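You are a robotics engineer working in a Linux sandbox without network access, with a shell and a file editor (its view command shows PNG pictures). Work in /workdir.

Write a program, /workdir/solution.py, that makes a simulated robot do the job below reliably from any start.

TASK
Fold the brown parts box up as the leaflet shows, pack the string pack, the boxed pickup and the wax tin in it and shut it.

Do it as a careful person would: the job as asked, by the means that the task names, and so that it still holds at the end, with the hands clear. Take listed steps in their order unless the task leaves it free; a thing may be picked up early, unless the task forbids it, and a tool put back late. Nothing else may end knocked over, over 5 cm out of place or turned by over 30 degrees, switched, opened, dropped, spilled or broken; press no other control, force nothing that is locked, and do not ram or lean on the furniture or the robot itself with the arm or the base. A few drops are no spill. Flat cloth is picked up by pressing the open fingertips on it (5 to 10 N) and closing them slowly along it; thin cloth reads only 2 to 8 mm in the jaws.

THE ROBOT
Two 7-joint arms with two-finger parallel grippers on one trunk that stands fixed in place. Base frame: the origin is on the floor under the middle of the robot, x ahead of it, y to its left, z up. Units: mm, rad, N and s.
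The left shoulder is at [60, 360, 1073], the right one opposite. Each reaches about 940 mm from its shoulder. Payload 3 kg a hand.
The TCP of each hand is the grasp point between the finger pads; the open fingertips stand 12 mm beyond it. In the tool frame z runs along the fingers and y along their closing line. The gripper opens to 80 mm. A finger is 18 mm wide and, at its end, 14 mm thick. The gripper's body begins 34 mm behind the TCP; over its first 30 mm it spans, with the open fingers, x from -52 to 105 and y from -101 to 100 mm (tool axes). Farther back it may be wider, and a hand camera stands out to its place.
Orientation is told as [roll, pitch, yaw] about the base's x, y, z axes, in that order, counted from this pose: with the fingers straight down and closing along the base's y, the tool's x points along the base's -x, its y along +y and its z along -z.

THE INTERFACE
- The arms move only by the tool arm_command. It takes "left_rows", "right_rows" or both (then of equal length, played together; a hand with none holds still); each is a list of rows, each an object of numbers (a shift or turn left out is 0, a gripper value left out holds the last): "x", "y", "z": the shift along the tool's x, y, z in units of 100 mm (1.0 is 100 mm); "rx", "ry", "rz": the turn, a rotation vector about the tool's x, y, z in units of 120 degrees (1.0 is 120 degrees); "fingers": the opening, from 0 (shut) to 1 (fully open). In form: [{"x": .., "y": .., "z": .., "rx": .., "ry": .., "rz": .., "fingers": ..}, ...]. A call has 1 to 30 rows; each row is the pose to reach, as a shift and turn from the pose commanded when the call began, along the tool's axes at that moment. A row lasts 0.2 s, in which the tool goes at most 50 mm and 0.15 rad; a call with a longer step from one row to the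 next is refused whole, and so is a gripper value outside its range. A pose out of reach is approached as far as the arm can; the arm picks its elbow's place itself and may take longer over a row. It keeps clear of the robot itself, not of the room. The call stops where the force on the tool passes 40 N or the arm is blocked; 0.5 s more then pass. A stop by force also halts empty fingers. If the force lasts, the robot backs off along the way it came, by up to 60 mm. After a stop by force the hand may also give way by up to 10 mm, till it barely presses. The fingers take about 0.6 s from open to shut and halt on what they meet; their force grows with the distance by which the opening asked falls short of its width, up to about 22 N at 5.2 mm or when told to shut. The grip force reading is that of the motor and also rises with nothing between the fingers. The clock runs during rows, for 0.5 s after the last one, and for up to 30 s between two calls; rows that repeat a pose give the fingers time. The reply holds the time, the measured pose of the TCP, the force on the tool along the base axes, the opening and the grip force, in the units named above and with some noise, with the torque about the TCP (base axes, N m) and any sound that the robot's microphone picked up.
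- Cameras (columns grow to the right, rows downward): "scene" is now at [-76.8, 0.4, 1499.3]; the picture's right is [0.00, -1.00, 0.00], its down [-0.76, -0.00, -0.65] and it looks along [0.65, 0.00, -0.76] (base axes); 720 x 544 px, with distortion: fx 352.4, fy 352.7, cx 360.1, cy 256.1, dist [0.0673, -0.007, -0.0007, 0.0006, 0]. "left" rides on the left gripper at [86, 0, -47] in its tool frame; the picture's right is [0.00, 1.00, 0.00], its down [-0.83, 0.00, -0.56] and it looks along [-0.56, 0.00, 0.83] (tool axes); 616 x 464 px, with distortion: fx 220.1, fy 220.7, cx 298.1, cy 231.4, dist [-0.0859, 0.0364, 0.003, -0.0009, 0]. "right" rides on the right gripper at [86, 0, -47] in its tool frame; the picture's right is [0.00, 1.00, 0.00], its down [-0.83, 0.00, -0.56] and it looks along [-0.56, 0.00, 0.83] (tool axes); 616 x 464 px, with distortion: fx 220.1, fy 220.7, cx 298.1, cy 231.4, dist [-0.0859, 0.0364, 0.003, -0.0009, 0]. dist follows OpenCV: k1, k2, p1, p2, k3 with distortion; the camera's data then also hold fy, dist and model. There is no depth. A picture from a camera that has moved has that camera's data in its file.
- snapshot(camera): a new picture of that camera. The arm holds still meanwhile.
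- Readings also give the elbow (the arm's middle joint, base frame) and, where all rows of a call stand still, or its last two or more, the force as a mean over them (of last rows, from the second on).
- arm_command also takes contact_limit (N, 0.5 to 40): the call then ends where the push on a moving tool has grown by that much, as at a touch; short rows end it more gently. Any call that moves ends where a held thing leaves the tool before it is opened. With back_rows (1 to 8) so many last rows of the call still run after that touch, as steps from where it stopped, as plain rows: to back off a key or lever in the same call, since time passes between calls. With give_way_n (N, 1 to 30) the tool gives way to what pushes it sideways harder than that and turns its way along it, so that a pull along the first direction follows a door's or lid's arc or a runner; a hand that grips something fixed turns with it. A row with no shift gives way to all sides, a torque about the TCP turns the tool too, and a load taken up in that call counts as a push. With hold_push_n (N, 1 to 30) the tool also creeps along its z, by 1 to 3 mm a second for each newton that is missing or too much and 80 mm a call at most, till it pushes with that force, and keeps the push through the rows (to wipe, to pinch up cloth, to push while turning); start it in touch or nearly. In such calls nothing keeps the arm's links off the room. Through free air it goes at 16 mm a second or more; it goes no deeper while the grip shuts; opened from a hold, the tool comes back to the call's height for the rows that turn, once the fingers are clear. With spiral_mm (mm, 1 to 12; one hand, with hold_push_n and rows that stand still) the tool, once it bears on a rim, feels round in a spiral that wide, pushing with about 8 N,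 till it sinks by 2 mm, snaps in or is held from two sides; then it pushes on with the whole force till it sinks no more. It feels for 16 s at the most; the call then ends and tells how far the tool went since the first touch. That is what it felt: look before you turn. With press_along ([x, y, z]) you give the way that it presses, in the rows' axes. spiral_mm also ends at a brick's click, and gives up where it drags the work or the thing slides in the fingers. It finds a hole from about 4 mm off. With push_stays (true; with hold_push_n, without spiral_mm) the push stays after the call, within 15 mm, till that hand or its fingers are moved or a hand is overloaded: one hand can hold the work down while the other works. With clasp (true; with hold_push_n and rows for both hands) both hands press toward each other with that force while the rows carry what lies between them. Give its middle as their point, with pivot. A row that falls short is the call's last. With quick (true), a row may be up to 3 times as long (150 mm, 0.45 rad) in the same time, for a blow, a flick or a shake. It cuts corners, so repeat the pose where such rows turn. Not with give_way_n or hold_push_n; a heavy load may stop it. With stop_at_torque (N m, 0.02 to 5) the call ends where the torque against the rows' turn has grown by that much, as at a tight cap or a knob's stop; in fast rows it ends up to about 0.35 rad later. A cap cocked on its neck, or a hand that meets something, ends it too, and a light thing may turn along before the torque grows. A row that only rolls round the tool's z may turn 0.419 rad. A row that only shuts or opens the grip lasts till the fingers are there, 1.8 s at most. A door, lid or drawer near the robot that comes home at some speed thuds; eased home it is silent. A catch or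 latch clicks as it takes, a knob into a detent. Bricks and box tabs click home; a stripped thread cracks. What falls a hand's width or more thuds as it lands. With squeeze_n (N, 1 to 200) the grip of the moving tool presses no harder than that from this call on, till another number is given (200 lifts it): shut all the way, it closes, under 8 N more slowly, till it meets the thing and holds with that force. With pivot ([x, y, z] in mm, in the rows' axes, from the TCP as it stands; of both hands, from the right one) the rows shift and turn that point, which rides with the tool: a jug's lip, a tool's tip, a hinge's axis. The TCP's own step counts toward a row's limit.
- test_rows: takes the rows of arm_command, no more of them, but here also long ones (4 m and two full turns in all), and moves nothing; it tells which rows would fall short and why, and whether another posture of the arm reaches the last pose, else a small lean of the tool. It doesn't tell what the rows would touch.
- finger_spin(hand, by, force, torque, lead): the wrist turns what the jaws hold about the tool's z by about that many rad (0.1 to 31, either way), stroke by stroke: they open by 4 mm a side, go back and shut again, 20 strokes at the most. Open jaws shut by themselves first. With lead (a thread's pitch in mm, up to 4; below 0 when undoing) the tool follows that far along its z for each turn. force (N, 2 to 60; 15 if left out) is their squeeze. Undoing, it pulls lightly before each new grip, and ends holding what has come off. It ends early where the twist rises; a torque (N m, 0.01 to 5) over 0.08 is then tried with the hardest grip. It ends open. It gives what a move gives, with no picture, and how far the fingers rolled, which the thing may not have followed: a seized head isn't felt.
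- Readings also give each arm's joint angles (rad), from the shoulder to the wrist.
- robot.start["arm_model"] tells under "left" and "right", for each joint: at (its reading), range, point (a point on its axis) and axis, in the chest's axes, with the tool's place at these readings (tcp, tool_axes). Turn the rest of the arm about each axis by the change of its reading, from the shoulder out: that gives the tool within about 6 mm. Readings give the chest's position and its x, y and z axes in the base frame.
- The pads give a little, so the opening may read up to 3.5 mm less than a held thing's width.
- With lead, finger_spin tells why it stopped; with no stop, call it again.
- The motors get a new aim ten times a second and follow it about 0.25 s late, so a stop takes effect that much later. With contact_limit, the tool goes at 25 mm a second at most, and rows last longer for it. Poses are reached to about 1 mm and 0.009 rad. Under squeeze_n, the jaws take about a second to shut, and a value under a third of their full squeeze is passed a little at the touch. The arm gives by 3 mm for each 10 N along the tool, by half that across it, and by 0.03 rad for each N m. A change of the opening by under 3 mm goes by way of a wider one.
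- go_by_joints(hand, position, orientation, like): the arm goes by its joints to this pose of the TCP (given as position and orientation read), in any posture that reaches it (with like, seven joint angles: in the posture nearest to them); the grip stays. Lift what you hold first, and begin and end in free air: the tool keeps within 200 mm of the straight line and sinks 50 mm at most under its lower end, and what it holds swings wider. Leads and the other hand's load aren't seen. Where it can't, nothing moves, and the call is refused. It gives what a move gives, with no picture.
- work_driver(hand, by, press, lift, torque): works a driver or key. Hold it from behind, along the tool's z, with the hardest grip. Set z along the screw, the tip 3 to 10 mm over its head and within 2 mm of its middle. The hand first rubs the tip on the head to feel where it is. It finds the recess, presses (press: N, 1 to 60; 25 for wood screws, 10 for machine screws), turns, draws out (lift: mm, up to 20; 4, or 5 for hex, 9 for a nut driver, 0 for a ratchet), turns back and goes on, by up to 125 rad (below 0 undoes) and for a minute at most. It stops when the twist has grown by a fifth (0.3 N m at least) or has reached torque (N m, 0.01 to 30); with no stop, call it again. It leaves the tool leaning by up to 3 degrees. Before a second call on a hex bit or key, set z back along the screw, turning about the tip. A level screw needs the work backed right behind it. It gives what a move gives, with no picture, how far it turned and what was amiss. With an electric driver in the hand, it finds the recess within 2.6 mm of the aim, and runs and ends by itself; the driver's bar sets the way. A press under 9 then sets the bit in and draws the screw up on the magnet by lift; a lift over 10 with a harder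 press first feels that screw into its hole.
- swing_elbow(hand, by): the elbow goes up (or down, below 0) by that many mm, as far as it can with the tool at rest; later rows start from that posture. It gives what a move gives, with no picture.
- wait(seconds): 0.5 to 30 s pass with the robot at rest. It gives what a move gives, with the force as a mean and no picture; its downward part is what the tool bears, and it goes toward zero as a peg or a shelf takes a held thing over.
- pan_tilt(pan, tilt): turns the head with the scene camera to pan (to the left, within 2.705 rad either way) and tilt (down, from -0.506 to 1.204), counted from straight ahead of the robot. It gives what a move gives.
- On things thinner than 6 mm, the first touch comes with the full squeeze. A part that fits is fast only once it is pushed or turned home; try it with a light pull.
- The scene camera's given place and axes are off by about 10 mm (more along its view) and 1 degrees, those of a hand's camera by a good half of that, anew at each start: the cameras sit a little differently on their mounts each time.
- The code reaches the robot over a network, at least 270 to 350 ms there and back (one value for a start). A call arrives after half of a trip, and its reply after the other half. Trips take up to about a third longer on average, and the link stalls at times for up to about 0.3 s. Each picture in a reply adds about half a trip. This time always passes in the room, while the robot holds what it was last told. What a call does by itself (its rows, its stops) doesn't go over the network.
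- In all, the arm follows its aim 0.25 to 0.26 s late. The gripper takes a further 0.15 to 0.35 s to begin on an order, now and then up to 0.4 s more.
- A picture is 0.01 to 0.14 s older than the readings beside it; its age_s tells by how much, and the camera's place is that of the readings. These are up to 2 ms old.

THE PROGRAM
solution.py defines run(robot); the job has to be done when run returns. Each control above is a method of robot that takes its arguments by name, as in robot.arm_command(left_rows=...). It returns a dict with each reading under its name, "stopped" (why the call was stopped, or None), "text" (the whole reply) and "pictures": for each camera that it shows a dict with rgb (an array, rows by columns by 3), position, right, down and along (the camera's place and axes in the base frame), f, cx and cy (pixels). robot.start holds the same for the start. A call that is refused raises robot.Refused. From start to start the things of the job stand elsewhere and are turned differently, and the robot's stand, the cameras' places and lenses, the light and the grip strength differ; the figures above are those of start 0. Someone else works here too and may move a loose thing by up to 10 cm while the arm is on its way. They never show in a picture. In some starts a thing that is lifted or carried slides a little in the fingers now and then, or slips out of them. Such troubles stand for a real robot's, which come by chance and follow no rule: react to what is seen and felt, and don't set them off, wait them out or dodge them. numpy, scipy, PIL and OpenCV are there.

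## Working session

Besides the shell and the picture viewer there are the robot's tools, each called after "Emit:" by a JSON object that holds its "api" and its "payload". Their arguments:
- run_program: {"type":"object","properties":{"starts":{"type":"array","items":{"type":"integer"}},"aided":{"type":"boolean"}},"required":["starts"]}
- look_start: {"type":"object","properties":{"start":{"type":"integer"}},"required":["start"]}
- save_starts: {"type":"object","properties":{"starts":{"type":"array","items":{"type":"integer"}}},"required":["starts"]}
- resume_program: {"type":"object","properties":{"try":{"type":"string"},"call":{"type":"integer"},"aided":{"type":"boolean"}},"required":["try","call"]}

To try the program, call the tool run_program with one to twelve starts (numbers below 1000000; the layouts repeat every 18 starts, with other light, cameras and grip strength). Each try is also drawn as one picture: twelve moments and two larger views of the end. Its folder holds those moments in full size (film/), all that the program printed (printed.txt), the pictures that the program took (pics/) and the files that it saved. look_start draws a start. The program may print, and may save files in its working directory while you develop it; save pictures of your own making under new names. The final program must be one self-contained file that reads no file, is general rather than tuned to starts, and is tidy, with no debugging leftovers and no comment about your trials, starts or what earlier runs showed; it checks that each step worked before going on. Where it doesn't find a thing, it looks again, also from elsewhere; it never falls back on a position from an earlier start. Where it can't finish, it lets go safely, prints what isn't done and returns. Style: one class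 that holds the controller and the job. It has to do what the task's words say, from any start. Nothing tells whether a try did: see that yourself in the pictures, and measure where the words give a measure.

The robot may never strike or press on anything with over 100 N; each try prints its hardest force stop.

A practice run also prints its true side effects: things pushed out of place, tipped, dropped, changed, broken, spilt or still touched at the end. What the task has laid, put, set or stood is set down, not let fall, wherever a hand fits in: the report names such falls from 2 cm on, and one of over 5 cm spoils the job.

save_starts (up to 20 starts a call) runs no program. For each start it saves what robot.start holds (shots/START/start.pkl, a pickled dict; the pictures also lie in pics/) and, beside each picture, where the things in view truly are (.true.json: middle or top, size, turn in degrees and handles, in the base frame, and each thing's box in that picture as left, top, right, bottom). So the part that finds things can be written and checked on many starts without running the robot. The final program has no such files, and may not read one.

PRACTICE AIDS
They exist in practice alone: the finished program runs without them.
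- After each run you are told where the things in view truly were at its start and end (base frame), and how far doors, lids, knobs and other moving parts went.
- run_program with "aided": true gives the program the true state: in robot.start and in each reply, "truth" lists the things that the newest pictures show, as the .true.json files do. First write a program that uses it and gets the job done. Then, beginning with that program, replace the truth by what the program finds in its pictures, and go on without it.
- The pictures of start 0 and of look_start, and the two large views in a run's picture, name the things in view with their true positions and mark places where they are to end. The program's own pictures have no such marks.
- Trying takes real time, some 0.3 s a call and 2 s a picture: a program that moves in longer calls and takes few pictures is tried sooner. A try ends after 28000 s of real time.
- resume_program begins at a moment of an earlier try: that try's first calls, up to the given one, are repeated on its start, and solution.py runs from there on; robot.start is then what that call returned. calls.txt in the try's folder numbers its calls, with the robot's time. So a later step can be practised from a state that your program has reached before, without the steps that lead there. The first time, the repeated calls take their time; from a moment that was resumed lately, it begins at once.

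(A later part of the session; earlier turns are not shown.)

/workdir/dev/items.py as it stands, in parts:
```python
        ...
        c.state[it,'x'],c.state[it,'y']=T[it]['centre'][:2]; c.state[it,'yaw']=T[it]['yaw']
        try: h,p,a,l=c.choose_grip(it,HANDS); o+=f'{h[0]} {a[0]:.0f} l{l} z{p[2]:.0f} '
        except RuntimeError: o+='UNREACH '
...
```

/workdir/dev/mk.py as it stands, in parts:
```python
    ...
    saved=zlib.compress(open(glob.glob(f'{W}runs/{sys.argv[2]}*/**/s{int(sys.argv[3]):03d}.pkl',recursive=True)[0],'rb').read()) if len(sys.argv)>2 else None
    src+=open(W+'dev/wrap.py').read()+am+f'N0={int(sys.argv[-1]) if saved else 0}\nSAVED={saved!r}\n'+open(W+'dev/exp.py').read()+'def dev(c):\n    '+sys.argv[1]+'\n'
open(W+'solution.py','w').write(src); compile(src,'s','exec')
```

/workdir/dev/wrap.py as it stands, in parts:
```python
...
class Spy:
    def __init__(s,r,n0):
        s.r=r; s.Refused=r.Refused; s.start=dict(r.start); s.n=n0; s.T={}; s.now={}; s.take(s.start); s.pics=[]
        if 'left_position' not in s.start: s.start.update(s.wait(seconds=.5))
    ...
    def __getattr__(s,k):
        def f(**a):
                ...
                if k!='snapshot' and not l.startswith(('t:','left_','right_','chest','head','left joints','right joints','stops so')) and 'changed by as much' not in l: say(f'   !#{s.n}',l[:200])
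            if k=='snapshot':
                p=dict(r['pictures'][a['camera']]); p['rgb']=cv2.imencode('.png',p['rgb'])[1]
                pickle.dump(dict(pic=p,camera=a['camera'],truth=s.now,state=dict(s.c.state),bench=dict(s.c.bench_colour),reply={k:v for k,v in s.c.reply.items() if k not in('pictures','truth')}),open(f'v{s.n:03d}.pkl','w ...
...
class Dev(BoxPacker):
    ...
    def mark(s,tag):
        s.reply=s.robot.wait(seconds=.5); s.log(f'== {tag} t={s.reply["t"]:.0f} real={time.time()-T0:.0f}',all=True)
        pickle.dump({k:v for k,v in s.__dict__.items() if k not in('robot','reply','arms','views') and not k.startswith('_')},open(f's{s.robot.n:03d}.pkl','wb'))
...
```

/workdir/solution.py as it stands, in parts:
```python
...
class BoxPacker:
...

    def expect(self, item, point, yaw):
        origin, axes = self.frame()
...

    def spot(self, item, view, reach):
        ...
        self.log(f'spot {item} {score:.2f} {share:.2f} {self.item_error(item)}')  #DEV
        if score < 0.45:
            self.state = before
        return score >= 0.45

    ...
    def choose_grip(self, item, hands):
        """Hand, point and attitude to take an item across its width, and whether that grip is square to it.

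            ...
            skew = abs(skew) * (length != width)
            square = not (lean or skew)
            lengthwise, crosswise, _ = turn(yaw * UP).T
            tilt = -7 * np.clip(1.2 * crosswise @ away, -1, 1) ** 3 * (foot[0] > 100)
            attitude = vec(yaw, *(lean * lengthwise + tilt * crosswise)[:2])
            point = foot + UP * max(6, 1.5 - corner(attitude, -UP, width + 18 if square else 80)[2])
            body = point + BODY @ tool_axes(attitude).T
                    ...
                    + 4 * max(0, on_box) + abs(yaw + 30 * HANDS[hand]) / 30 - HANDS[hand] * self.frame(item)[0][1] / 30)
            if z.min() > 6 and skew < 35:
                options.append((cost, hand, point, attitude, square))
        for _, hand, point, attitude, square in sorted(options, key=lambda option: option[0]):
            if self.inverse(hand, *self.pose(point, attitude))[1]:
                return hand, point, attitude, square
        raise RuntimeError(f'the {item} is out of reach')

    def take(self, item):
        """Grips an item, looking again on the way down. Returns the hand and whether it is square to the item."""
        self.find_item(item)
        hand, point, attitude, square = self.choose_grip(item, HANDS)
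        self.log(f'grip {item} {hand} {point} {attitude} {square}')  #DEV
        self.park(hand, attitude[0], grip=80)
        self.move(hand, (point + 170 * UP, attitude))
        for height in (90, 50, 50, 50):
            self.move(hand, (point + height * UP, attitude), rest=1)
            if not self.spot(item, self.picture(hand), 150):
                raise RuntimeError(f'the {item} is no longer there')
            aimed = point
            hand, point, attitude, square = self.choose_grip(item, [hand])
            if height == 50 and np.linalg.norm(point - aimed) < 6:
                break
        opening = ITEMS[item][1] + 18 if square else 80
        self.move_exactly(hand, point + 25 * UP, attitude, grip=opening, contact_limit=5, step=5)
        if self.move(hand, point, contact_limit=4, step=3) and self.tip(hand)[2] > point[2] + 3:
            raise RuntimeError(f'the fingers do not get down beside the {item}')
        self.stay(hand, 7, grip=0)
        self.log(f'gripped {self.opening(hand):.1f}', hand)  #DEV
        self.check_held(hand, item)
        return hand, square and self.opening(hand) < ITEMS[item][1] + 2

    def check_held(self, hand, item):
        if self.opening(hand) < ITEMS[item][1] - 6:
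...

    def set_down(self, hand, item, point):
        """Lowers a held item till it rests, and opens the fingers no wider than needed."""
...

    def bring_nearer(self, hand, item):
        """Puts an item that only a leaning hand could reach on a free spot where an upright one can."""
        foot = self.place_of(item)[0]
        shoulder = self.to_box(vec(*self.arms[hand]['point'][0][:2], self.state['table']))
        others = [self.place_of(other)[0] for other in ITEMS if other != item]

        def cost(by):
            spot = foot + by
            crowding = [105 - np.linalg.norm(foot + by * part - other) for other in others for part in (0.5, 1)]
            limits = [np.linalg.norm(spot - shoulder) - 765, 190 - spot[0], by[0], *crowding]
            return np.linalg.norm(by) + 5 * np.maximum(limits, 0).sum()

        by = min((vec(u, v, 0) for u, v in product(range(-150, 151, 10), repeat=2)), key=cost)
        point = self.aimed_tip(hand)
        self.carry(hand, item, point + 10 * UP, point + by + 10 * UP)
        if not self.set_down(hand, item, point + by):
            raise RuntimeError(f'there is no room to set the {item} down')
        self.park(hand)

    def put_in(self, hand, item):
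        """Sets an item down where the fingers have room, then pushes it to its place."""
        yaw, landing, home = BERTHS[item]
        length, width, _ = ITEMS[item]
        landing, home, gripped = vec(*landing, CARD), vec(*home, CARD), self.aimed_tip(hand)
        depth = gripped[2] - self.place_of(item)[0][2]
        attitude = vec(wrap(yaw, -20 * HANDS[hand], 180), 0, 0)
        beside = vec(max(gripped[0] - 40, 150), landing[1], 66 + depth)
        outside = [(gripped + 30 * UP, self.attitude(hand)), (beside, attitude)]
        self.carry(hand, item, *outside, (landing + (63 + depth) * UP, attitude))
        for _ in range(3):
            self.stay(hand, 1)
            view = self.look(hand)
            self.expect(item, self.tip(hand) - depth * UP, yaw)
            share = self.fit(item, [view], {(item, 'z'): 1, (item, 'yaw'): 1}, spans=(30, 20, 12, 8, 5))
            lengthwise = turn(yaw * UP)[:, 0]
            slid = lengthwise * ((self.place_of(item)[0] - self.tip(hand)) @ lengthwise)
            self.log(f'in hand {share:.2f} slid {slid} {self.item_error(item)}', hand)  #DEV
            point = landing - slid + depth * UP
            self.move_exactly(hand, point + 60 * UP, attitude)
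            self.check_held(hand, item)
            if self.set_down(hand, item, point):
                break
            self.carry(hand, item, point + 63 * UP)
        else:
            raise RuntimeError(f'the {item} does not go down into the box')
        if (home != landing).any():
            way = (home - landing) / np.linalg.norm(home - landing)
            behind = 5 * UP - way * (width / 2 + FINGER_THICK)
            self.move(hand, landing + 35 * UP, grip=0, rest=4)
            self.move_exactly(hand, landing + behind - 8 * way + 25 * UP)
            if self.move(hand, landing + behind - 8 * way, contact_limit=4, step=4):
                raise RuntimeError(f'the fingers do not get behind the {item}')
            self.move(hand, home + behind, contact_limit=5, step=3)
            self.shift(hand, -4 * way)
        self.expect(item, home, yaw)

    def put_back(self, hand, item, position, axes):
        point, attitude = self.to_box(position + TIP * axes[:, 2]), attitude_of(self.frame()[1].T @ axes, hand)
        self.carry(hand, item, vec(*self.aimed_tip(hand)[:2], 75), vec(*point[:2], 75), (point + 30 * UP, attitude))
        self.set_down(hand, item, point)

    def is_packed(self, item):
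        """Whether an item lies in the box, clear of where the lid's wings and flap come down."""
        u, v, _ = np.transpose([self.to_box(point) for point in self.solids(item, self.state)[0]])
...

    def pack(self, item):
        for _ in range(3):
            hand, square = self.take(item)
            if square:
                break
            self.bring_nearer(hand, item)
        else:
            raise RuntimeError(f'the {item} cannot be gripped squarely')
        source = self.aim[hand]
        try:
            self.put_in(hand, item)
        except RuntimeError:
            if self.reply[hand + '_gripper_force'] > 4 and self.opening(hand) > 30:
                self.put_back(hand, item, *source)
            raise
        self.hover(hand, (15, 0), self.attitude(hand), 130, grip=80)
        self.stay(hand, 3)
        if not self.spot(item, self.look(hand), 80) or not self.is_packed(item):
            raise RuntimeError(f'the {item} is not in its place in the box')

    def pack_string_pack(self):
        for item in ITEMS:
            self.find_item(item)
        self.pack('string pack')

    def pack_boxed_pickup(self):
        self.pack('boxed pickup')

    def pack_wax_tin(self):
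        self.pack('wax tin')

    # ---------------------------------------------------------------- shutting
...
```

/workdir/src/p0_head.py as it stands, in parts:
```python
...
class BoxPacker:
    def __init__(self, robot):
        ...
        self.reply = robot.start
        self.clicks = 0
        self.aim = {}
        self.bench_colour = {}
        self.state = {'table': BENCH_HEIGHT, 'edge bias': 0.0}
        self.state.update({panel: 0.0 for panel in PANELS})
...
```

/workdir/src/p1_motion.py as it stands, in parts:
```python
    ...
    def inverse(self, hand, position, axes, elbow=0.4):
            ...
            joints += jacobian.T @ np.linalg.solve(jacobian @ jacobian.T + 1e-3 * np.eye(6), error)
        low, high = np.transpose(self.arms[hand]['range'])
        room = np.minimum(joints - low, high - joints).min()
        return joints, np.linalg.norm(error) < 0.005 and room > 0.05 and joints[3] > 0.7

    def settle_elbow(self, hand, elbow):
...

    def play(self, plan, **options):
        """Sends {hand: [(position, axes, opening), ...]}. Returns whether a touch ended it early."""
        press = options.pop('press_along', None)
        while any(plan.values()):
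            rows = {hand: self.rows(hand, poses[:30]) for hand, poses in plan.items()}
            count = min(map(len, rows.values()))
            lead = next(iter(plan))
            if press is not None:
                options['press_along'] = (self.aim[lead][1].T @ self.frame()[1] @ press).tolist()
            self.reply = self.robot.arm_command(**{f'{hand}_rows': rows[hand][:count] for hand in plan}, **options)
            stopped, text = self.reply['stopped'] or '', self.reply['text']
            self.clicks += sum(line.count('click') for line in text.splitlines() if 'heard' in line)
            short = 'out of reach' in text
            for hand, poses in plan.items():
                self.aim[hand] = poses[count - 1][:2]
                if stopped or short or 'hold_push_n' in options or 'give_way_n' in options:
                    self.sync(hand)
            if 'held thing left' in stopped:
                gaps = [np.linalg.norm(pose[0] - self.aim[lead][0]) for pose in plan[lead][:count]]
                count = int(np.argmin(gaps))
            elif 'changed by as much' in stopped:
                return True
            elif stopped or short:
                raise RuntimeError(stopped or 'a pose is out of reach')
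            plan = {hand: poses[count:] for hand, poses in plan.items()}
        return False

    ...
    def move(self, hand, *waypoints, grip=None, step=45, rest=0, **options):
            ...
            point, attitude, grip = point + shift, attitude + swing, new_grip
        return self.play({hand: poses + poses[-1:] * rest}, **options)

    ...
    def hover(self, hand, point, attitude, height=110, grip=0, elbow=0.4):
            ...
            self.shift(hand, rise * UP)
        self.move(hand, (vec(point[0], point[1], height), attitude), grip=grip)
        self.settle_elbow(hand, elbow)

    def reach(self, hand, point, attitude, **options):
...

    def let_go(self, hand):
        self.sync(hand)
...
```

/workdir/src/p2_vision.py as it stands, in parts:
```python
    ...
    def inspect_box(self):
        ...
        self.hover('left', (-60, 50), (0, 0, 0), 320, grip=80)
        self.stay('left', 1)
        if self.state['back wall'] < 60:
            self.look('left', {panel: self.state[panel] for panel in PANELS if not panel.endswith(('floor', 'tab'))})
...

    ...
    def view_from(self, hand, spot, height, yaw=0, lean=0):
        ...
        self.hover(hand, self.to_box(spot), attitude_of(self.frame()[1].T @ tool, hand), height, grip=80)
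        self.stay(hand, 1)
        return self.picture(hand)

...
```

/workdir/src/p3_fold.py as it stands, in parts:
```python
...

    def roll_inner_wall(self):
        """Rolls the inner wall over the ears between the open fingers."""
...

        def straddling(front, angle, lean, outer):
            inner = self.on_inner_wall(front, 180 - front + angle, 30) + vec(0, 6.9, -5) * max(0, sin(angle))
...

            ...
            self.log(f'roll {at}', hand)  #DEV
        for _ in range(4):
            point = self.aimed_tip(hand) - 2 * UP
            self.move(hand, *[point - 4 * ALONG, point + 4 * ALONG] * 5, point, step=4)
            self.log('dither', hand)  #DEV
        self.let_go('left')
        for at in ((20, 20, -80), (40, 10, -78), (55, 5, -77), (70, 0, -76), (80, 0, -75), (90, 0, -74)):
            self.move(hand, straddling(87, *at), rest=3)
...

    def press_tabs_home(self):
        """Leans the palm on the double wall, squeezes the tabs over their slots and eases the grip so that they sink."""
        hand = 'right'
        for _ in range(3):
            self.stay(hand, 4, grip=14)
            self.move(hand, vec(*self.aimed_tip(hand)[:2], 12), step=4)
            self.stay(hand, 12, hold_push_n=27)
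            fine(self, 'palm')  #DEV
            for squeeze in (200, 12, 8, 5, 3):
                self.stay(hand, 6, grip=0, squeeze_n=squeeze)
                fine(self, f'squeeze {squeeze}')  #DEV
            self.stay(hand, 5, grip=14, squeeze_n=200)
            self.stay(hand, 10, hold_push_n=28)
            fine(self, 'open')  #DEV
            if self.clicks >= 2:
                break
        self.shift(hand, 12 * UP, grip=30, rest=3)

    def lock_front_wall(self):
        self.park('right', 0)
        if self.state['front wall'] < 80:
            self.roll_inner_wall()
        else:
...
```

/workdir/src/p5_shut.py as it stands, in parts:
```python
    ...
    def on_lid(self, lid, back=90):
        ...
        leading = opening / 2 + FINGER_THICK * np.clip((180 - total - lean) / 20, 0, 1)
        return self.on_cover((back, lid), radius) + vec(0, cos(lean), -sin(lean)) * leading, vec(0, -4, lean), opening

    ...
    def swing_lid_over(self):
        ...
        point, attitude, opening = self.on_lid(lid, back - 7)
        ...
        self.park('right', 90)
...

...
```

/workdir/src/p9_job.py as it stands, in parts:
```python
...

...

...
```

```bash
cd /workdir; cat > /tmp/e.py <<'EOF'
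from sub import *
# --- motion
sub('p1',"""        self.move(hand, (vec(point[0], point[1], height), attitude), grip=grip)
        self.settle_elbow(hand, elbow)
""","""        self.move(hand, (vec(point[0], point[1], height), attitude), grip=grip, rest=1)
        self.settle_elbow(hand, elbow)
        self.aim[hand] = self.measured(hand)
""",'''    def play(self, plan, **options):
        """Sends {hand: [(position, axes, opening), ...]}. Returns whether a touch ended it early."""
        press = options.pop('press_along', None)
        while any(plan.values()):
            rows = {hand: self.rows(hand, poses[:30]) for hand, poses in plan.items()}
            count = min(map(len, rows.values()))
            lead = next(iter(plan))
            if press is not None:
                options['press_along'] = (self.aim[lead][1].T @ self.frame()[1] @ press).tolist()
            self.reply = self.robot.arm_command(**{f'{hand}_rows': rows[hand][:count] for hand in plan}, **options)
''','''    def play(self, hand, poses, press_along=None, hard=False, **options):
        """Sends [(position, axes, opening), ...]. Returns whether a touch ended it early.

        The robot's own stop by force is a trouble, unless the work is hard and may well set it off.
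        """
        while poses:
            rows = self.rows(hand, poses[:30])
            count = len(rows)
            if press_along is not None:
                options['press_along'] = (self.aim[hand][1].T @ self.frame()[1] @ press_along).tolist()
            self.reply = self.robot.arm_command(**{f'{hand}_rows': rows}, **options)
''',"""            for hand, poses in plan.items():
                self.aim[hand] = poses[count - 1][:2]
                if stopped or short or 'hold_push_n' in options or 'give_way_n' in options:
                    self.sync(hand)
            if 'held thing left' in stopped:
                gaps = [np.linalg.norm(pose[0] - self.aim[lead][0]) for pose in plan[lead][:count]]
                count = int(np.argmin(gaps))
            elif 'changed by as much' in stopped:
""","""            self.aim[hand] = poses[count - 1][:2]
            if stopped or short or 'hold_push_n' in options:
                self.sync(hand)
            if 'held thing left' in stopped:
                count = int(np.argmin([np.linalg.norm(pose[0] - self.aim[hand][0]) for pose in poses[:count]]))
            elif 'changed by as much' in stopped or hard and 'passed its limit' in stopped:
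""","            plan = {hand: poses[count:] for hand, poses in plan.items()}\n","            poses = poses[count:]\n",
"self.play({hand: poses + poses[-1:] * rest}, **options)","self.play(hand, poses + poses[-1:] * rest, **options)",
"    def let_go(self, hand):",'''    def unwind(self, hand):
        """Frees a wrist that has run into its stops: shoulder and elbow lift it, then the arm takes a new posture."""
        joints, poses = vec(*self.reply[hand + '_joint angles']), []
        self.aim[hand] = self.forward(hand, joints)[:2]
        for _ in range(int(220 - self.tip(hand)[2]) // 15):
            joints[:4] += np.linalg.pinv(self.forward(hand, joints)[2][:3, :4]) @ UP * 15 / 300
            poses.append((*self.forward(hand, joints)[:2], None))
        self.play(hand, poses)
        self.aim[hand] = self.pose(self.tip(hand), (0, 0, 0))
        self.settle_elbow(hand, 0.4)
        self.sync(hand)

    def let_go(self, hand):''')
method('p9','''
    def clear_hands(self):
        """Takes both hands up and out to their sides, the higher one first unless the other is in its way."""
        def is_out(hand):
            return self.measured(hand)[0][1] * HANDS[hand] > 385 and self.tip(hand)[2] > 150

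        for hand in sorted(HANDS, key=lambda hand: -self.tip(hand)[2]) * 3:
            try:
                if not is_out(hand):
                    if self.joint_room(hand, self.reply[hand + '_joint angles']) < 0.08:
                        self.unwind(hand)
                    self.let_go(hand)
                    self.park(hand)
            except RuntimeError as trouble:
                print(f'The {hand} hand is held up: {trouble}')
        if not all(map(is_out, HANDS)):
            raise RuntimeError('the hands do not get clear')
''')
sub('p1',"""        low, high = np.transpose(self.arms[hand]['range'])
        room = np.minimum(joints - low, high - joints).min()
        return joints, np.linalg.norm(error) < 0.005 and room > 0.05 and joints[3] > 0.7
""","""        return joints, np.linalg.norm(error) < 0.005 and self.joint_room(hand, joints) > 0.09 and joints[3] > 0.7

    def joint_room(self, hand, joints):
        low, high = np.transpose(self.arms[hand]['range'])
        return np.minimum(joints - low, high - joints).min()
""")
# --- front wall
method('p3','''
    def straddling(self, front, angle, lean, outer):
        """The waypoint with one finger on the inner wall, `angle` below level, and the other at v = outer."""
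        inner = self.on_inner_wall(front, 180 - front + angle, 30) + vec(0, 6.9, -5) * max(0, sin(angle))
        opening = (inner[1] - outer) / cos(lean)
        return inner - vec(0, cos(lean), sin(lean)) * opening / 2, vec(0, 0, -lean), opening

    def roll_inner_wall(self):
        """Rolls the inner wall over the ears between the open fingers."""
        hand, attitude = 'right', (0, 0, -35)
        self.hold('left', 0, 170, (-90, 0, 8), force=17, grip=80)
        if self.rolled_before:
            path = [vec(0, -71.7 - 40 * cos(a) - 6, 1.5 + 40 * sin(a)) + 30 * vec(0, cos(35), sin(35)) for a in (45, 60, 80)]
            self.reach(hand, path[0] - 25 * ALONG, attitude, grip=60)
        else:
            path = [self.on_inner_wall(*at) - corner(attitude, ALONG, 40)
                    for at in ((30, 40, 35), (50, 40, 35), (70, 48, 37), (78, 60, 42))]
            self.reach(hand, path[0], attitude, grip=40)
        self.move(hand, *path, step=8, hard=True)
        self.log('F', hand)  #DEV
        for at in ((-20, 35), (-10, 35), (0, 30)):
            self.move(hand, self.straddling(80, *at, -86)[:2], grip=40, rest=2, hard=True)
            self.log(f'roll {at}', hand)  #DEV
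        # A little sawing frees the wall from the tops of the ears.
        for _ in range(4):
            point = self.aimed_tip(hand) - 2 * UP
            self.move(hand, *[point - 4 * ALONG, point + 4 * ALONG] * 5, point, step=4, hard=True)
            self.log('dither', hand)  #DEV
        self.let_go('left')
        for at in ((20, 20, -80), (40, 10, -78), (55, 5, -77), (70, 0, -76), (80, 0, -75), (90, 0, -74)):
            self.move(hand, self.straddling(87, *at), rest=3, hard=True)
            self.log(f'roll {at}', hand)  #DEV
        self.rolled_before = True
'''.replace('def straddling','def roll_inner_wall',1))
sub('p3','def roll_inner_wall(self, front','def straddling(self, front')
sub('p0',"        self.clicks = 0\n","        self.clicks = 0\n        self.rolled_before = False\n        self.failed_grips = []\n")
method('p3','''
    def press_tabs_home(self):
        """Squeezes the tabs over their slots, leans the palm on the wall and eases the grip so that they sink."""
        hand = 'right'
        for _ in range(5):
            self.stay(hand, 4, grip=15, hard=True)
            self.move(hand, (vec(*self.aimed_tip(hand)[:2], 13), (0, 0, 0)), step=4, hard=True)
            self.stay(hand, 8, grip=0, squeeze_n=18, hard=True)
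            fine(self, 'pinch')  #DEV
            for squeeze in (18, 10, 7, 6, 5, 4):
                self.stay(hand, 3, grip=0, squeeze_n=squeeze, hard=True)
                self.stay(hand, 10, hold_push_n=29, hard=True)
                fine(self, f'squeeze {squeeze}')  #DEV
                if self.clicks >= 2:
                    break
            self.stay(hand, 5, grip=14, squeeze_n=200, hard=True)
            self.stay(hand, 10, hold_push_n=29, hard=True)
            fine(self, 'open')  #DEV
            if self.clicks >= 2:
                break
        self.shift(hand, 14 * UP, grip=30, rest=3)
''')
# --- shut
sub('p5',"vec(0, -4, lean)","vec(0, 4, lean)","attitude, 240, grip=opening)","attitude, 240, grip=opening, elbow=0)","-81.5 if","-84 if",
"""        for _ in range(4):
            self.look('right')
            slid = self.aimed_tip('left') - self.on_lid(64)[0]
            self.move_exactly('left', *self.on_lid(64)[:2], step=2)
            if np.linalg.norm(slid) < 2.5:
""","""        for tolerance in (2.5, 3, 4, 6):
            self.look('right')
            slid = self.aimed_tip('left') - self.on_lid(64)[0]
            self.log(f'slid {slid}')  #DEV
            self.move_exactly('left', *self.on_lid(64)[:2], step=2)
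            if np.linalg.norm(slid) < tolerance:
""","""        self.inspect_cover()
        self.swing""","""        if self.inspect_cover():
            return
        self.swing""","        self.stay('left', 1)\n","")
sub('p2',"        self.stay('left', 1)\n","","        self.stay(hand, 1)\n","")
EOF
dev/py /tmp/e.py && echo ok
```

```text
ok
```

```bash
cd /workdir; cat > /tmp/e.py <<'EOF'
from sub import *
sub('p3',"        hand, attitude = 'right', (0, 0, -35)\n","        hand, attitude, self.clicks = 'right', (0, 0, -35), 0\n")
sub('p4',"        if score < 0.45:\n            self.state = before\n        return score >= 0.45","        if score < 0.5:\n            self.state = before\n        return score >= 0.5",
"            square = not (lean or skew)\n","            square = abs(lean) <= 8 and not skew\n            opening = 80 if skew else width + (8 if self.is_over_box(item) else 18)\n",
"corner(attitude, -UP, width + 18 if square else 80)","corner(attitude, -UP, opening)",
'''Hand, point and attitude to take an item across its width, and whether that grip is square to it.''','''Hand and waypoint to take an item across its width, and whether that grip is square to it.''',
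"""            if z.min() > 6 and skew < 35:
                options.append((cost, hand, point, attitude, square))
        for _, hand, point, attitude, square in sorted(options, key=lambda option: option[0]):
            if self.inverse(hand, *self.pose(point, attitude))[1]:
                return hand, point, attitude, square
""","""            cost += 150 * sum(abs(wrap(yaw - failed, 0, 180)) < 12 and np.linalg.norm(foot - at) < 12
                              for at, failed in self.failed_grips)
            if z.min() > 6 and skew < 35:
                options.append((cost, hand, (point, attitude, opening), square))
        for _, hand, waypoint, square in sorted(options, key=lambda option: option[0]):
            if self.inverse(hand, *self.pose(*waypoint[:2]))[1]:
                return hand, waypoint, square
""","    def expect(self",'''    def is_over_box(self, item):
        return (np.abs(self.place_of(item)[0][:2]) < (80, 70)).all()

    def expect(self''')
method('p4','''
    def take(self, item):
        """Grips an item, looking again on the way down. Returns the hand and whether it is square to the item."""
        hand, (point, attitude, opening), square = self.choose_grip(item, HANDS)
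        self.log(f'grip {item} {hand} {point} {attitude} {square}')  #DEV
        self.park(hand, attitude[0], grip=80)
        self.move(hand, (point + 170 * UP, attitude))
        for height in (90, 50, 50, 50, 50):
            self.move(hand, (point + height * UP, attitude), rest=1)
            if not self.spot(item, self.picture(hand), 150):
                raise RuntimeError(f'the {item} is no longer there')
            hand, (point, attitude, opening), square = self.choose_grip(item, [hand])
            if np.abs(attitude - self.attitude(hand)).max() > 25:
                self.hover(hand, point, attitude, 170, grip=80)
            elif height == 50 and np.linalg.norm((point - self.aimed_tip(hand))[:2]) < 6:
                break
        self.move_exactly(hand, point + 25 * UP, attitude, grip=opening, contact_limit=5, step=5)
        if self.move(hand, point, contact_limit=4, step=3) and self.tip(hand)[2] > point[2] + 3:
            self.failed_grips.append((self.place_of(item)[0], attitude[0]))
            raise RuntimeError(f'the fingers do not get down beside the {item}')
        self.stay(hand, 7, grip=0)
        self.log(f'gripped {self.opening(hand):.1f} {attitude}', hand)  #DEV
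        self.check_held(hand, item)
        return hand, square and self.opening(hand) < ITEMS[item][1] + 2
''')
method('p4','''
    def bring_nearer(self, hand, item):
        """Puts an item that only a leaning hand could take on a free spot where an upright one can."""
        point, away = self.aimed_tip(hand), self.frame()[1][0]
        shoulders = [self.to_box(vec(*arm['point'][0][:2], self.state['table'])) for arm in map(self.arms.get, HANDS)]
        others = [self.place_of(other)[0] for other in ITEMS if other != item]

        def cost(spot):
            limits = [np.linalg.norm(spot - shoulders, axis=1).min() - 750, min(190 - spot[0], 190 + spot[1]),
                      (spot - point) @ away + 30, *(105 - np.linalg.norm(spot - others, axis=1))]
            return np.linalg.norm(spot - point) + 8 * np.maximum(limits, 0).sum()

        spots = sorted((vec(u, v, point[2]) for u, v in product(range(-40, 281, 10), range(-240, 161, 10))), key=cost)
        spot = next((spot for spot in spots[:300] if self.inverse(hand, *self.pose(spot, self.attitude(hand)))[1]), point)
        self.log(f'nearer {spot}')  #DEV
        self.carry(hand, item, point + 35 * UP, vec(max(spot[0], 190), spot[1], point[2] + 35), spot + 35 * UP)
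        self.lower(hand, spot)
        self.release(hand, item)
        self.park(hand)
''')
method('p4','''
    def set_down(self, hand, point):
        """Lowers a held item till it rests. Tells by how much it is held up above the point."""
        if not self.move(hand, point + 7 * UP, contact_limit=4, step=4):
            self.move(hand, point - 5 * UP, contact_limit=3, step=1.5)
        self.log('down', hand)  #DEV
        return self.tip(hand)[2] - point[2]

    def release(self, hand, item):
        self.stay(hand, 6, grip=max(ITEMS[item][1], self.opening(hand)) + 5)
        self.shift(hand, 22 * UP, step=8)
''')
sub('p4','def set_down(self','def lower(self')
method('p4','''
    def put_in(self, hand, item):
        """Carries an item round the open lid and sets it down in the box where the fingers have room."""
        yaw, landing = BERTHS[item][0], vec(*BERTHS[item][1], CARD)
        u, v, z = self.aimed_tip(hand)
        depth = z - self.place_of(item)[0][2]
        attitude = vec(wrap(yaw, -20 * HANDS[hand], 180), 0, 0)
        beside = vec(max(u - 40, 150), landing[1], 72 + depth) if v > 60 else vec(u, v, 72 + depth)
        self.carry(hand, item, vec(u, v, 72 + depth), beside, (landing + (69 + depth) * UP, attitude))
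        for attempt in range(3):
            self.stay(hand, 1)
            self.check_held(hand, item)
            view = self.look(hand)
            self.expect(item, self.tip(hand) - depth * UP, yaw)
            share = self.fit(item, [view], {(item, 'z'): 1, (item, 'yaw'): 1}, spans=(30, 20, 12, 8, 5))
            lengthwise = turn(yaw * UP)[:, 0]
            slid = lengthwise * ((self.place_of(item)[0] - self.tip(hand)) @ lengthwise)
            self.log(f'in hand {share:.2f} slid {slid} {self.item_error(item)}', hand)  #DEV
            point = landing - slid + depth * UP
            self.move_exactly(hand, point + 64 * UP, attitude)
            if self.lower(hand, point) < (13 if attempt < 2 else 32):
                break
            self.carry(hand, item, point + 69 * UP)
        else:
            raise RuntimeError(f'the {item} does not go down into the box')
        self.check_held(hand, item)
        self.release(hand, item)
        self.expect(item, landing, yaw)

    def push_home(self, hand, item):
        """Pushes an item that lies in the box towards its wall, to leave room for the next."""
        yaw, landing, home = BERTHS[item]
        way = np.sign(vec(*home, 0) - vec(*landing, 0))
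        foot = self.place_of(item)[0]
        distance = (vec(*home, 0) - foot) @ way
        if distance < 8:
            return
        extent = max((foot - self.to_box(point)) @ way for point in self.solids(item, self.state)[0])
        behind = foot + 5 * UP - way * (extent + FINGER_THICK)
        self.move(hand, foot + 62 * UP, grip=0, rest=4)
        self.move_exactly(hand, behind - 8 * way + 55 * UP)
        if self.move(hand, behind - 8 * way, contact_limit=4, step=4):
            raise RuntimeError(f'the fingers do not get behind the {item}')
        self.move(hand, behind + distance * way, contact_limit=5, step=3)
        self.shift(hand, -4 * way)
        self.expect(item, foot + distance * way, yaw)

    def look_into_box(self, hand, item):
        foot, yaw = self.place_of(item)
        self.hover(hand, (15, 0), (wrap(BERTHS[item][0], -20 * HANDS[hand], 180), 0, 0), 130, grip=80)
        self.stay(hand, 2)
        view = self.look(hand)
        self.expect(item, vec(*foot[:2], CARD), yaw)
        if not self.spot(item, view, 80):
            raise RuntimeError(f'the {item} is not seen in the box')
''')
method('p4','''
    def put_back(self, hand, item, position, axes):
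        point, attitude = self.to_box(position + TIP * axes[:, 2]), attitude_of(self.frame()[1].T @ axes, hand)
        self.carry(hand, item, vec(*self.aimed_tip(hand)[:2], 80), (vec(*point[:2], 80), attitude), point + 30 * UP)
        self.lower(hand, point)
        self.release(hand, item)
''')
method('p4','''
    def pack(self, item):
        """Brings an item into the box, by way of a nearer spot if need be. Returns the hand that did it."""
        for _ in range(3):
            hand, square = self.take(item)
            source = self.aim[hand]
            try:
                if square:
                    self.put_in(hand, item)
                    return hand
                self.bring_nearer(hand, item)
            except RuntimeError:
                if self.reply[hand + '_gripper_force'] > 4 and self.opening(hand) > 30:
                    self.put_back(hand, item, *source)
                raise
            self.find_item(item)
        raise RuntimeError(f'the {item} cannot be gripped squarely')

    def PACK(self, item):
        hand = 'right'
        self.find_item(item)
        if self.is_over_box(item):
            self.look_into_box(hand, item)
        if not self.is_packed(item):
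            self.clear_hands()
            hand = self.fetch(item)
        self.push_home(hand, item)
        self.look_into_box(hand, item)
        if not self.is_packed(item):
            raise RuntimeError(f'the {item} is not in its place in the box')
''')
sub('p4','def pack(self','def fetch(self','def PACK(','def pack(')
sub('dev/wrap.py',"            if k=='snapshot':\n","""            if k!='snapshot':
                for h in HANDS:
                    j=np.array(r[h+'_joint angles']); lo,hi=np.transpose(AM0[h]['range']); m=np.minimum(j-lo,hi-j)
                    s.worst=min(s.worst,(round(m.min(),2),h[0],int(m.argmin())+1))
            if k=='snapshot':
""","s.pics=[]","s.pics=[]; s.worst=(9,)","real={time.time()-T0:.0f}',all=True)","real={time.time()-T0:.0f} J={\"\".join(map(str,s.robot.worst))}',all=True); s.robot.worst=(9,)")
EOF
dev/py /tmp/e.py && sed -i 's/try: h,p,a,l=c.choose_grip/try: h,(p,a,_),l=c.choose_grip/' dev/items.py && dev/py /workdir/dev/items.py 0 1 9 10 13 15 16 && dev/mk.py "go(c)" && python3 -m pyflakes solution.py 2>&1 | head
```

```text
0 | 0.88 0.99 e9 y-1 l -94 lTrue z8 | 0.74 0.81 e4 y1 r 32 lTrue z6 | 0.84 0.89 e3 y10 l -32 lTrue z6 
1 | 0.73 0.43 e16 y-2 l -97 lTrue z8 | 0.58 0.53 e19 y1 l -208 lFalse z6 | 0.82 1.00 e17 y-9 r 23 lTrue z6 
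9 | 0.85 0.93 e27 y-0 l -193 lFalse z6 | 0.70 0.74 e26 y0 r -104 lFalse z13 | 0.81 1.00 e25 y30 r 0 lTrue z6 
10 | 0.83 0.90 e13 y-0 l -78 lTrue z8 | 0.69 0.67 e13 y-2 r 202 lFalse z6 | 0.78 0.80 e14 y25 r 5 lTrue z6 
13 | 0.85 0.98 e29 y-1 l 49 lTrue z7 | 0.70 0.78 e24 y1 l -21 lTrue z6 | 0.24 0.00 e42 y-51 r 13 lTrue z6 
15 | 0.86 0.94 e23 y2 l -102 lTrue z8 | 0.67 0.75 e20 y1 l 49 lTrue z8 | 0.83 1.00 e18 y38 r 18 lTrue z6 
16 | 0.88 0.97 e15 y1 l -44 lTrue z6 | 0.58 0.90 e17 y-0 r 98 lTrue z7 | 0.76 0.89 e16 y30 r 180 lFalse z6 
python3.13: No module named pyflakes
```

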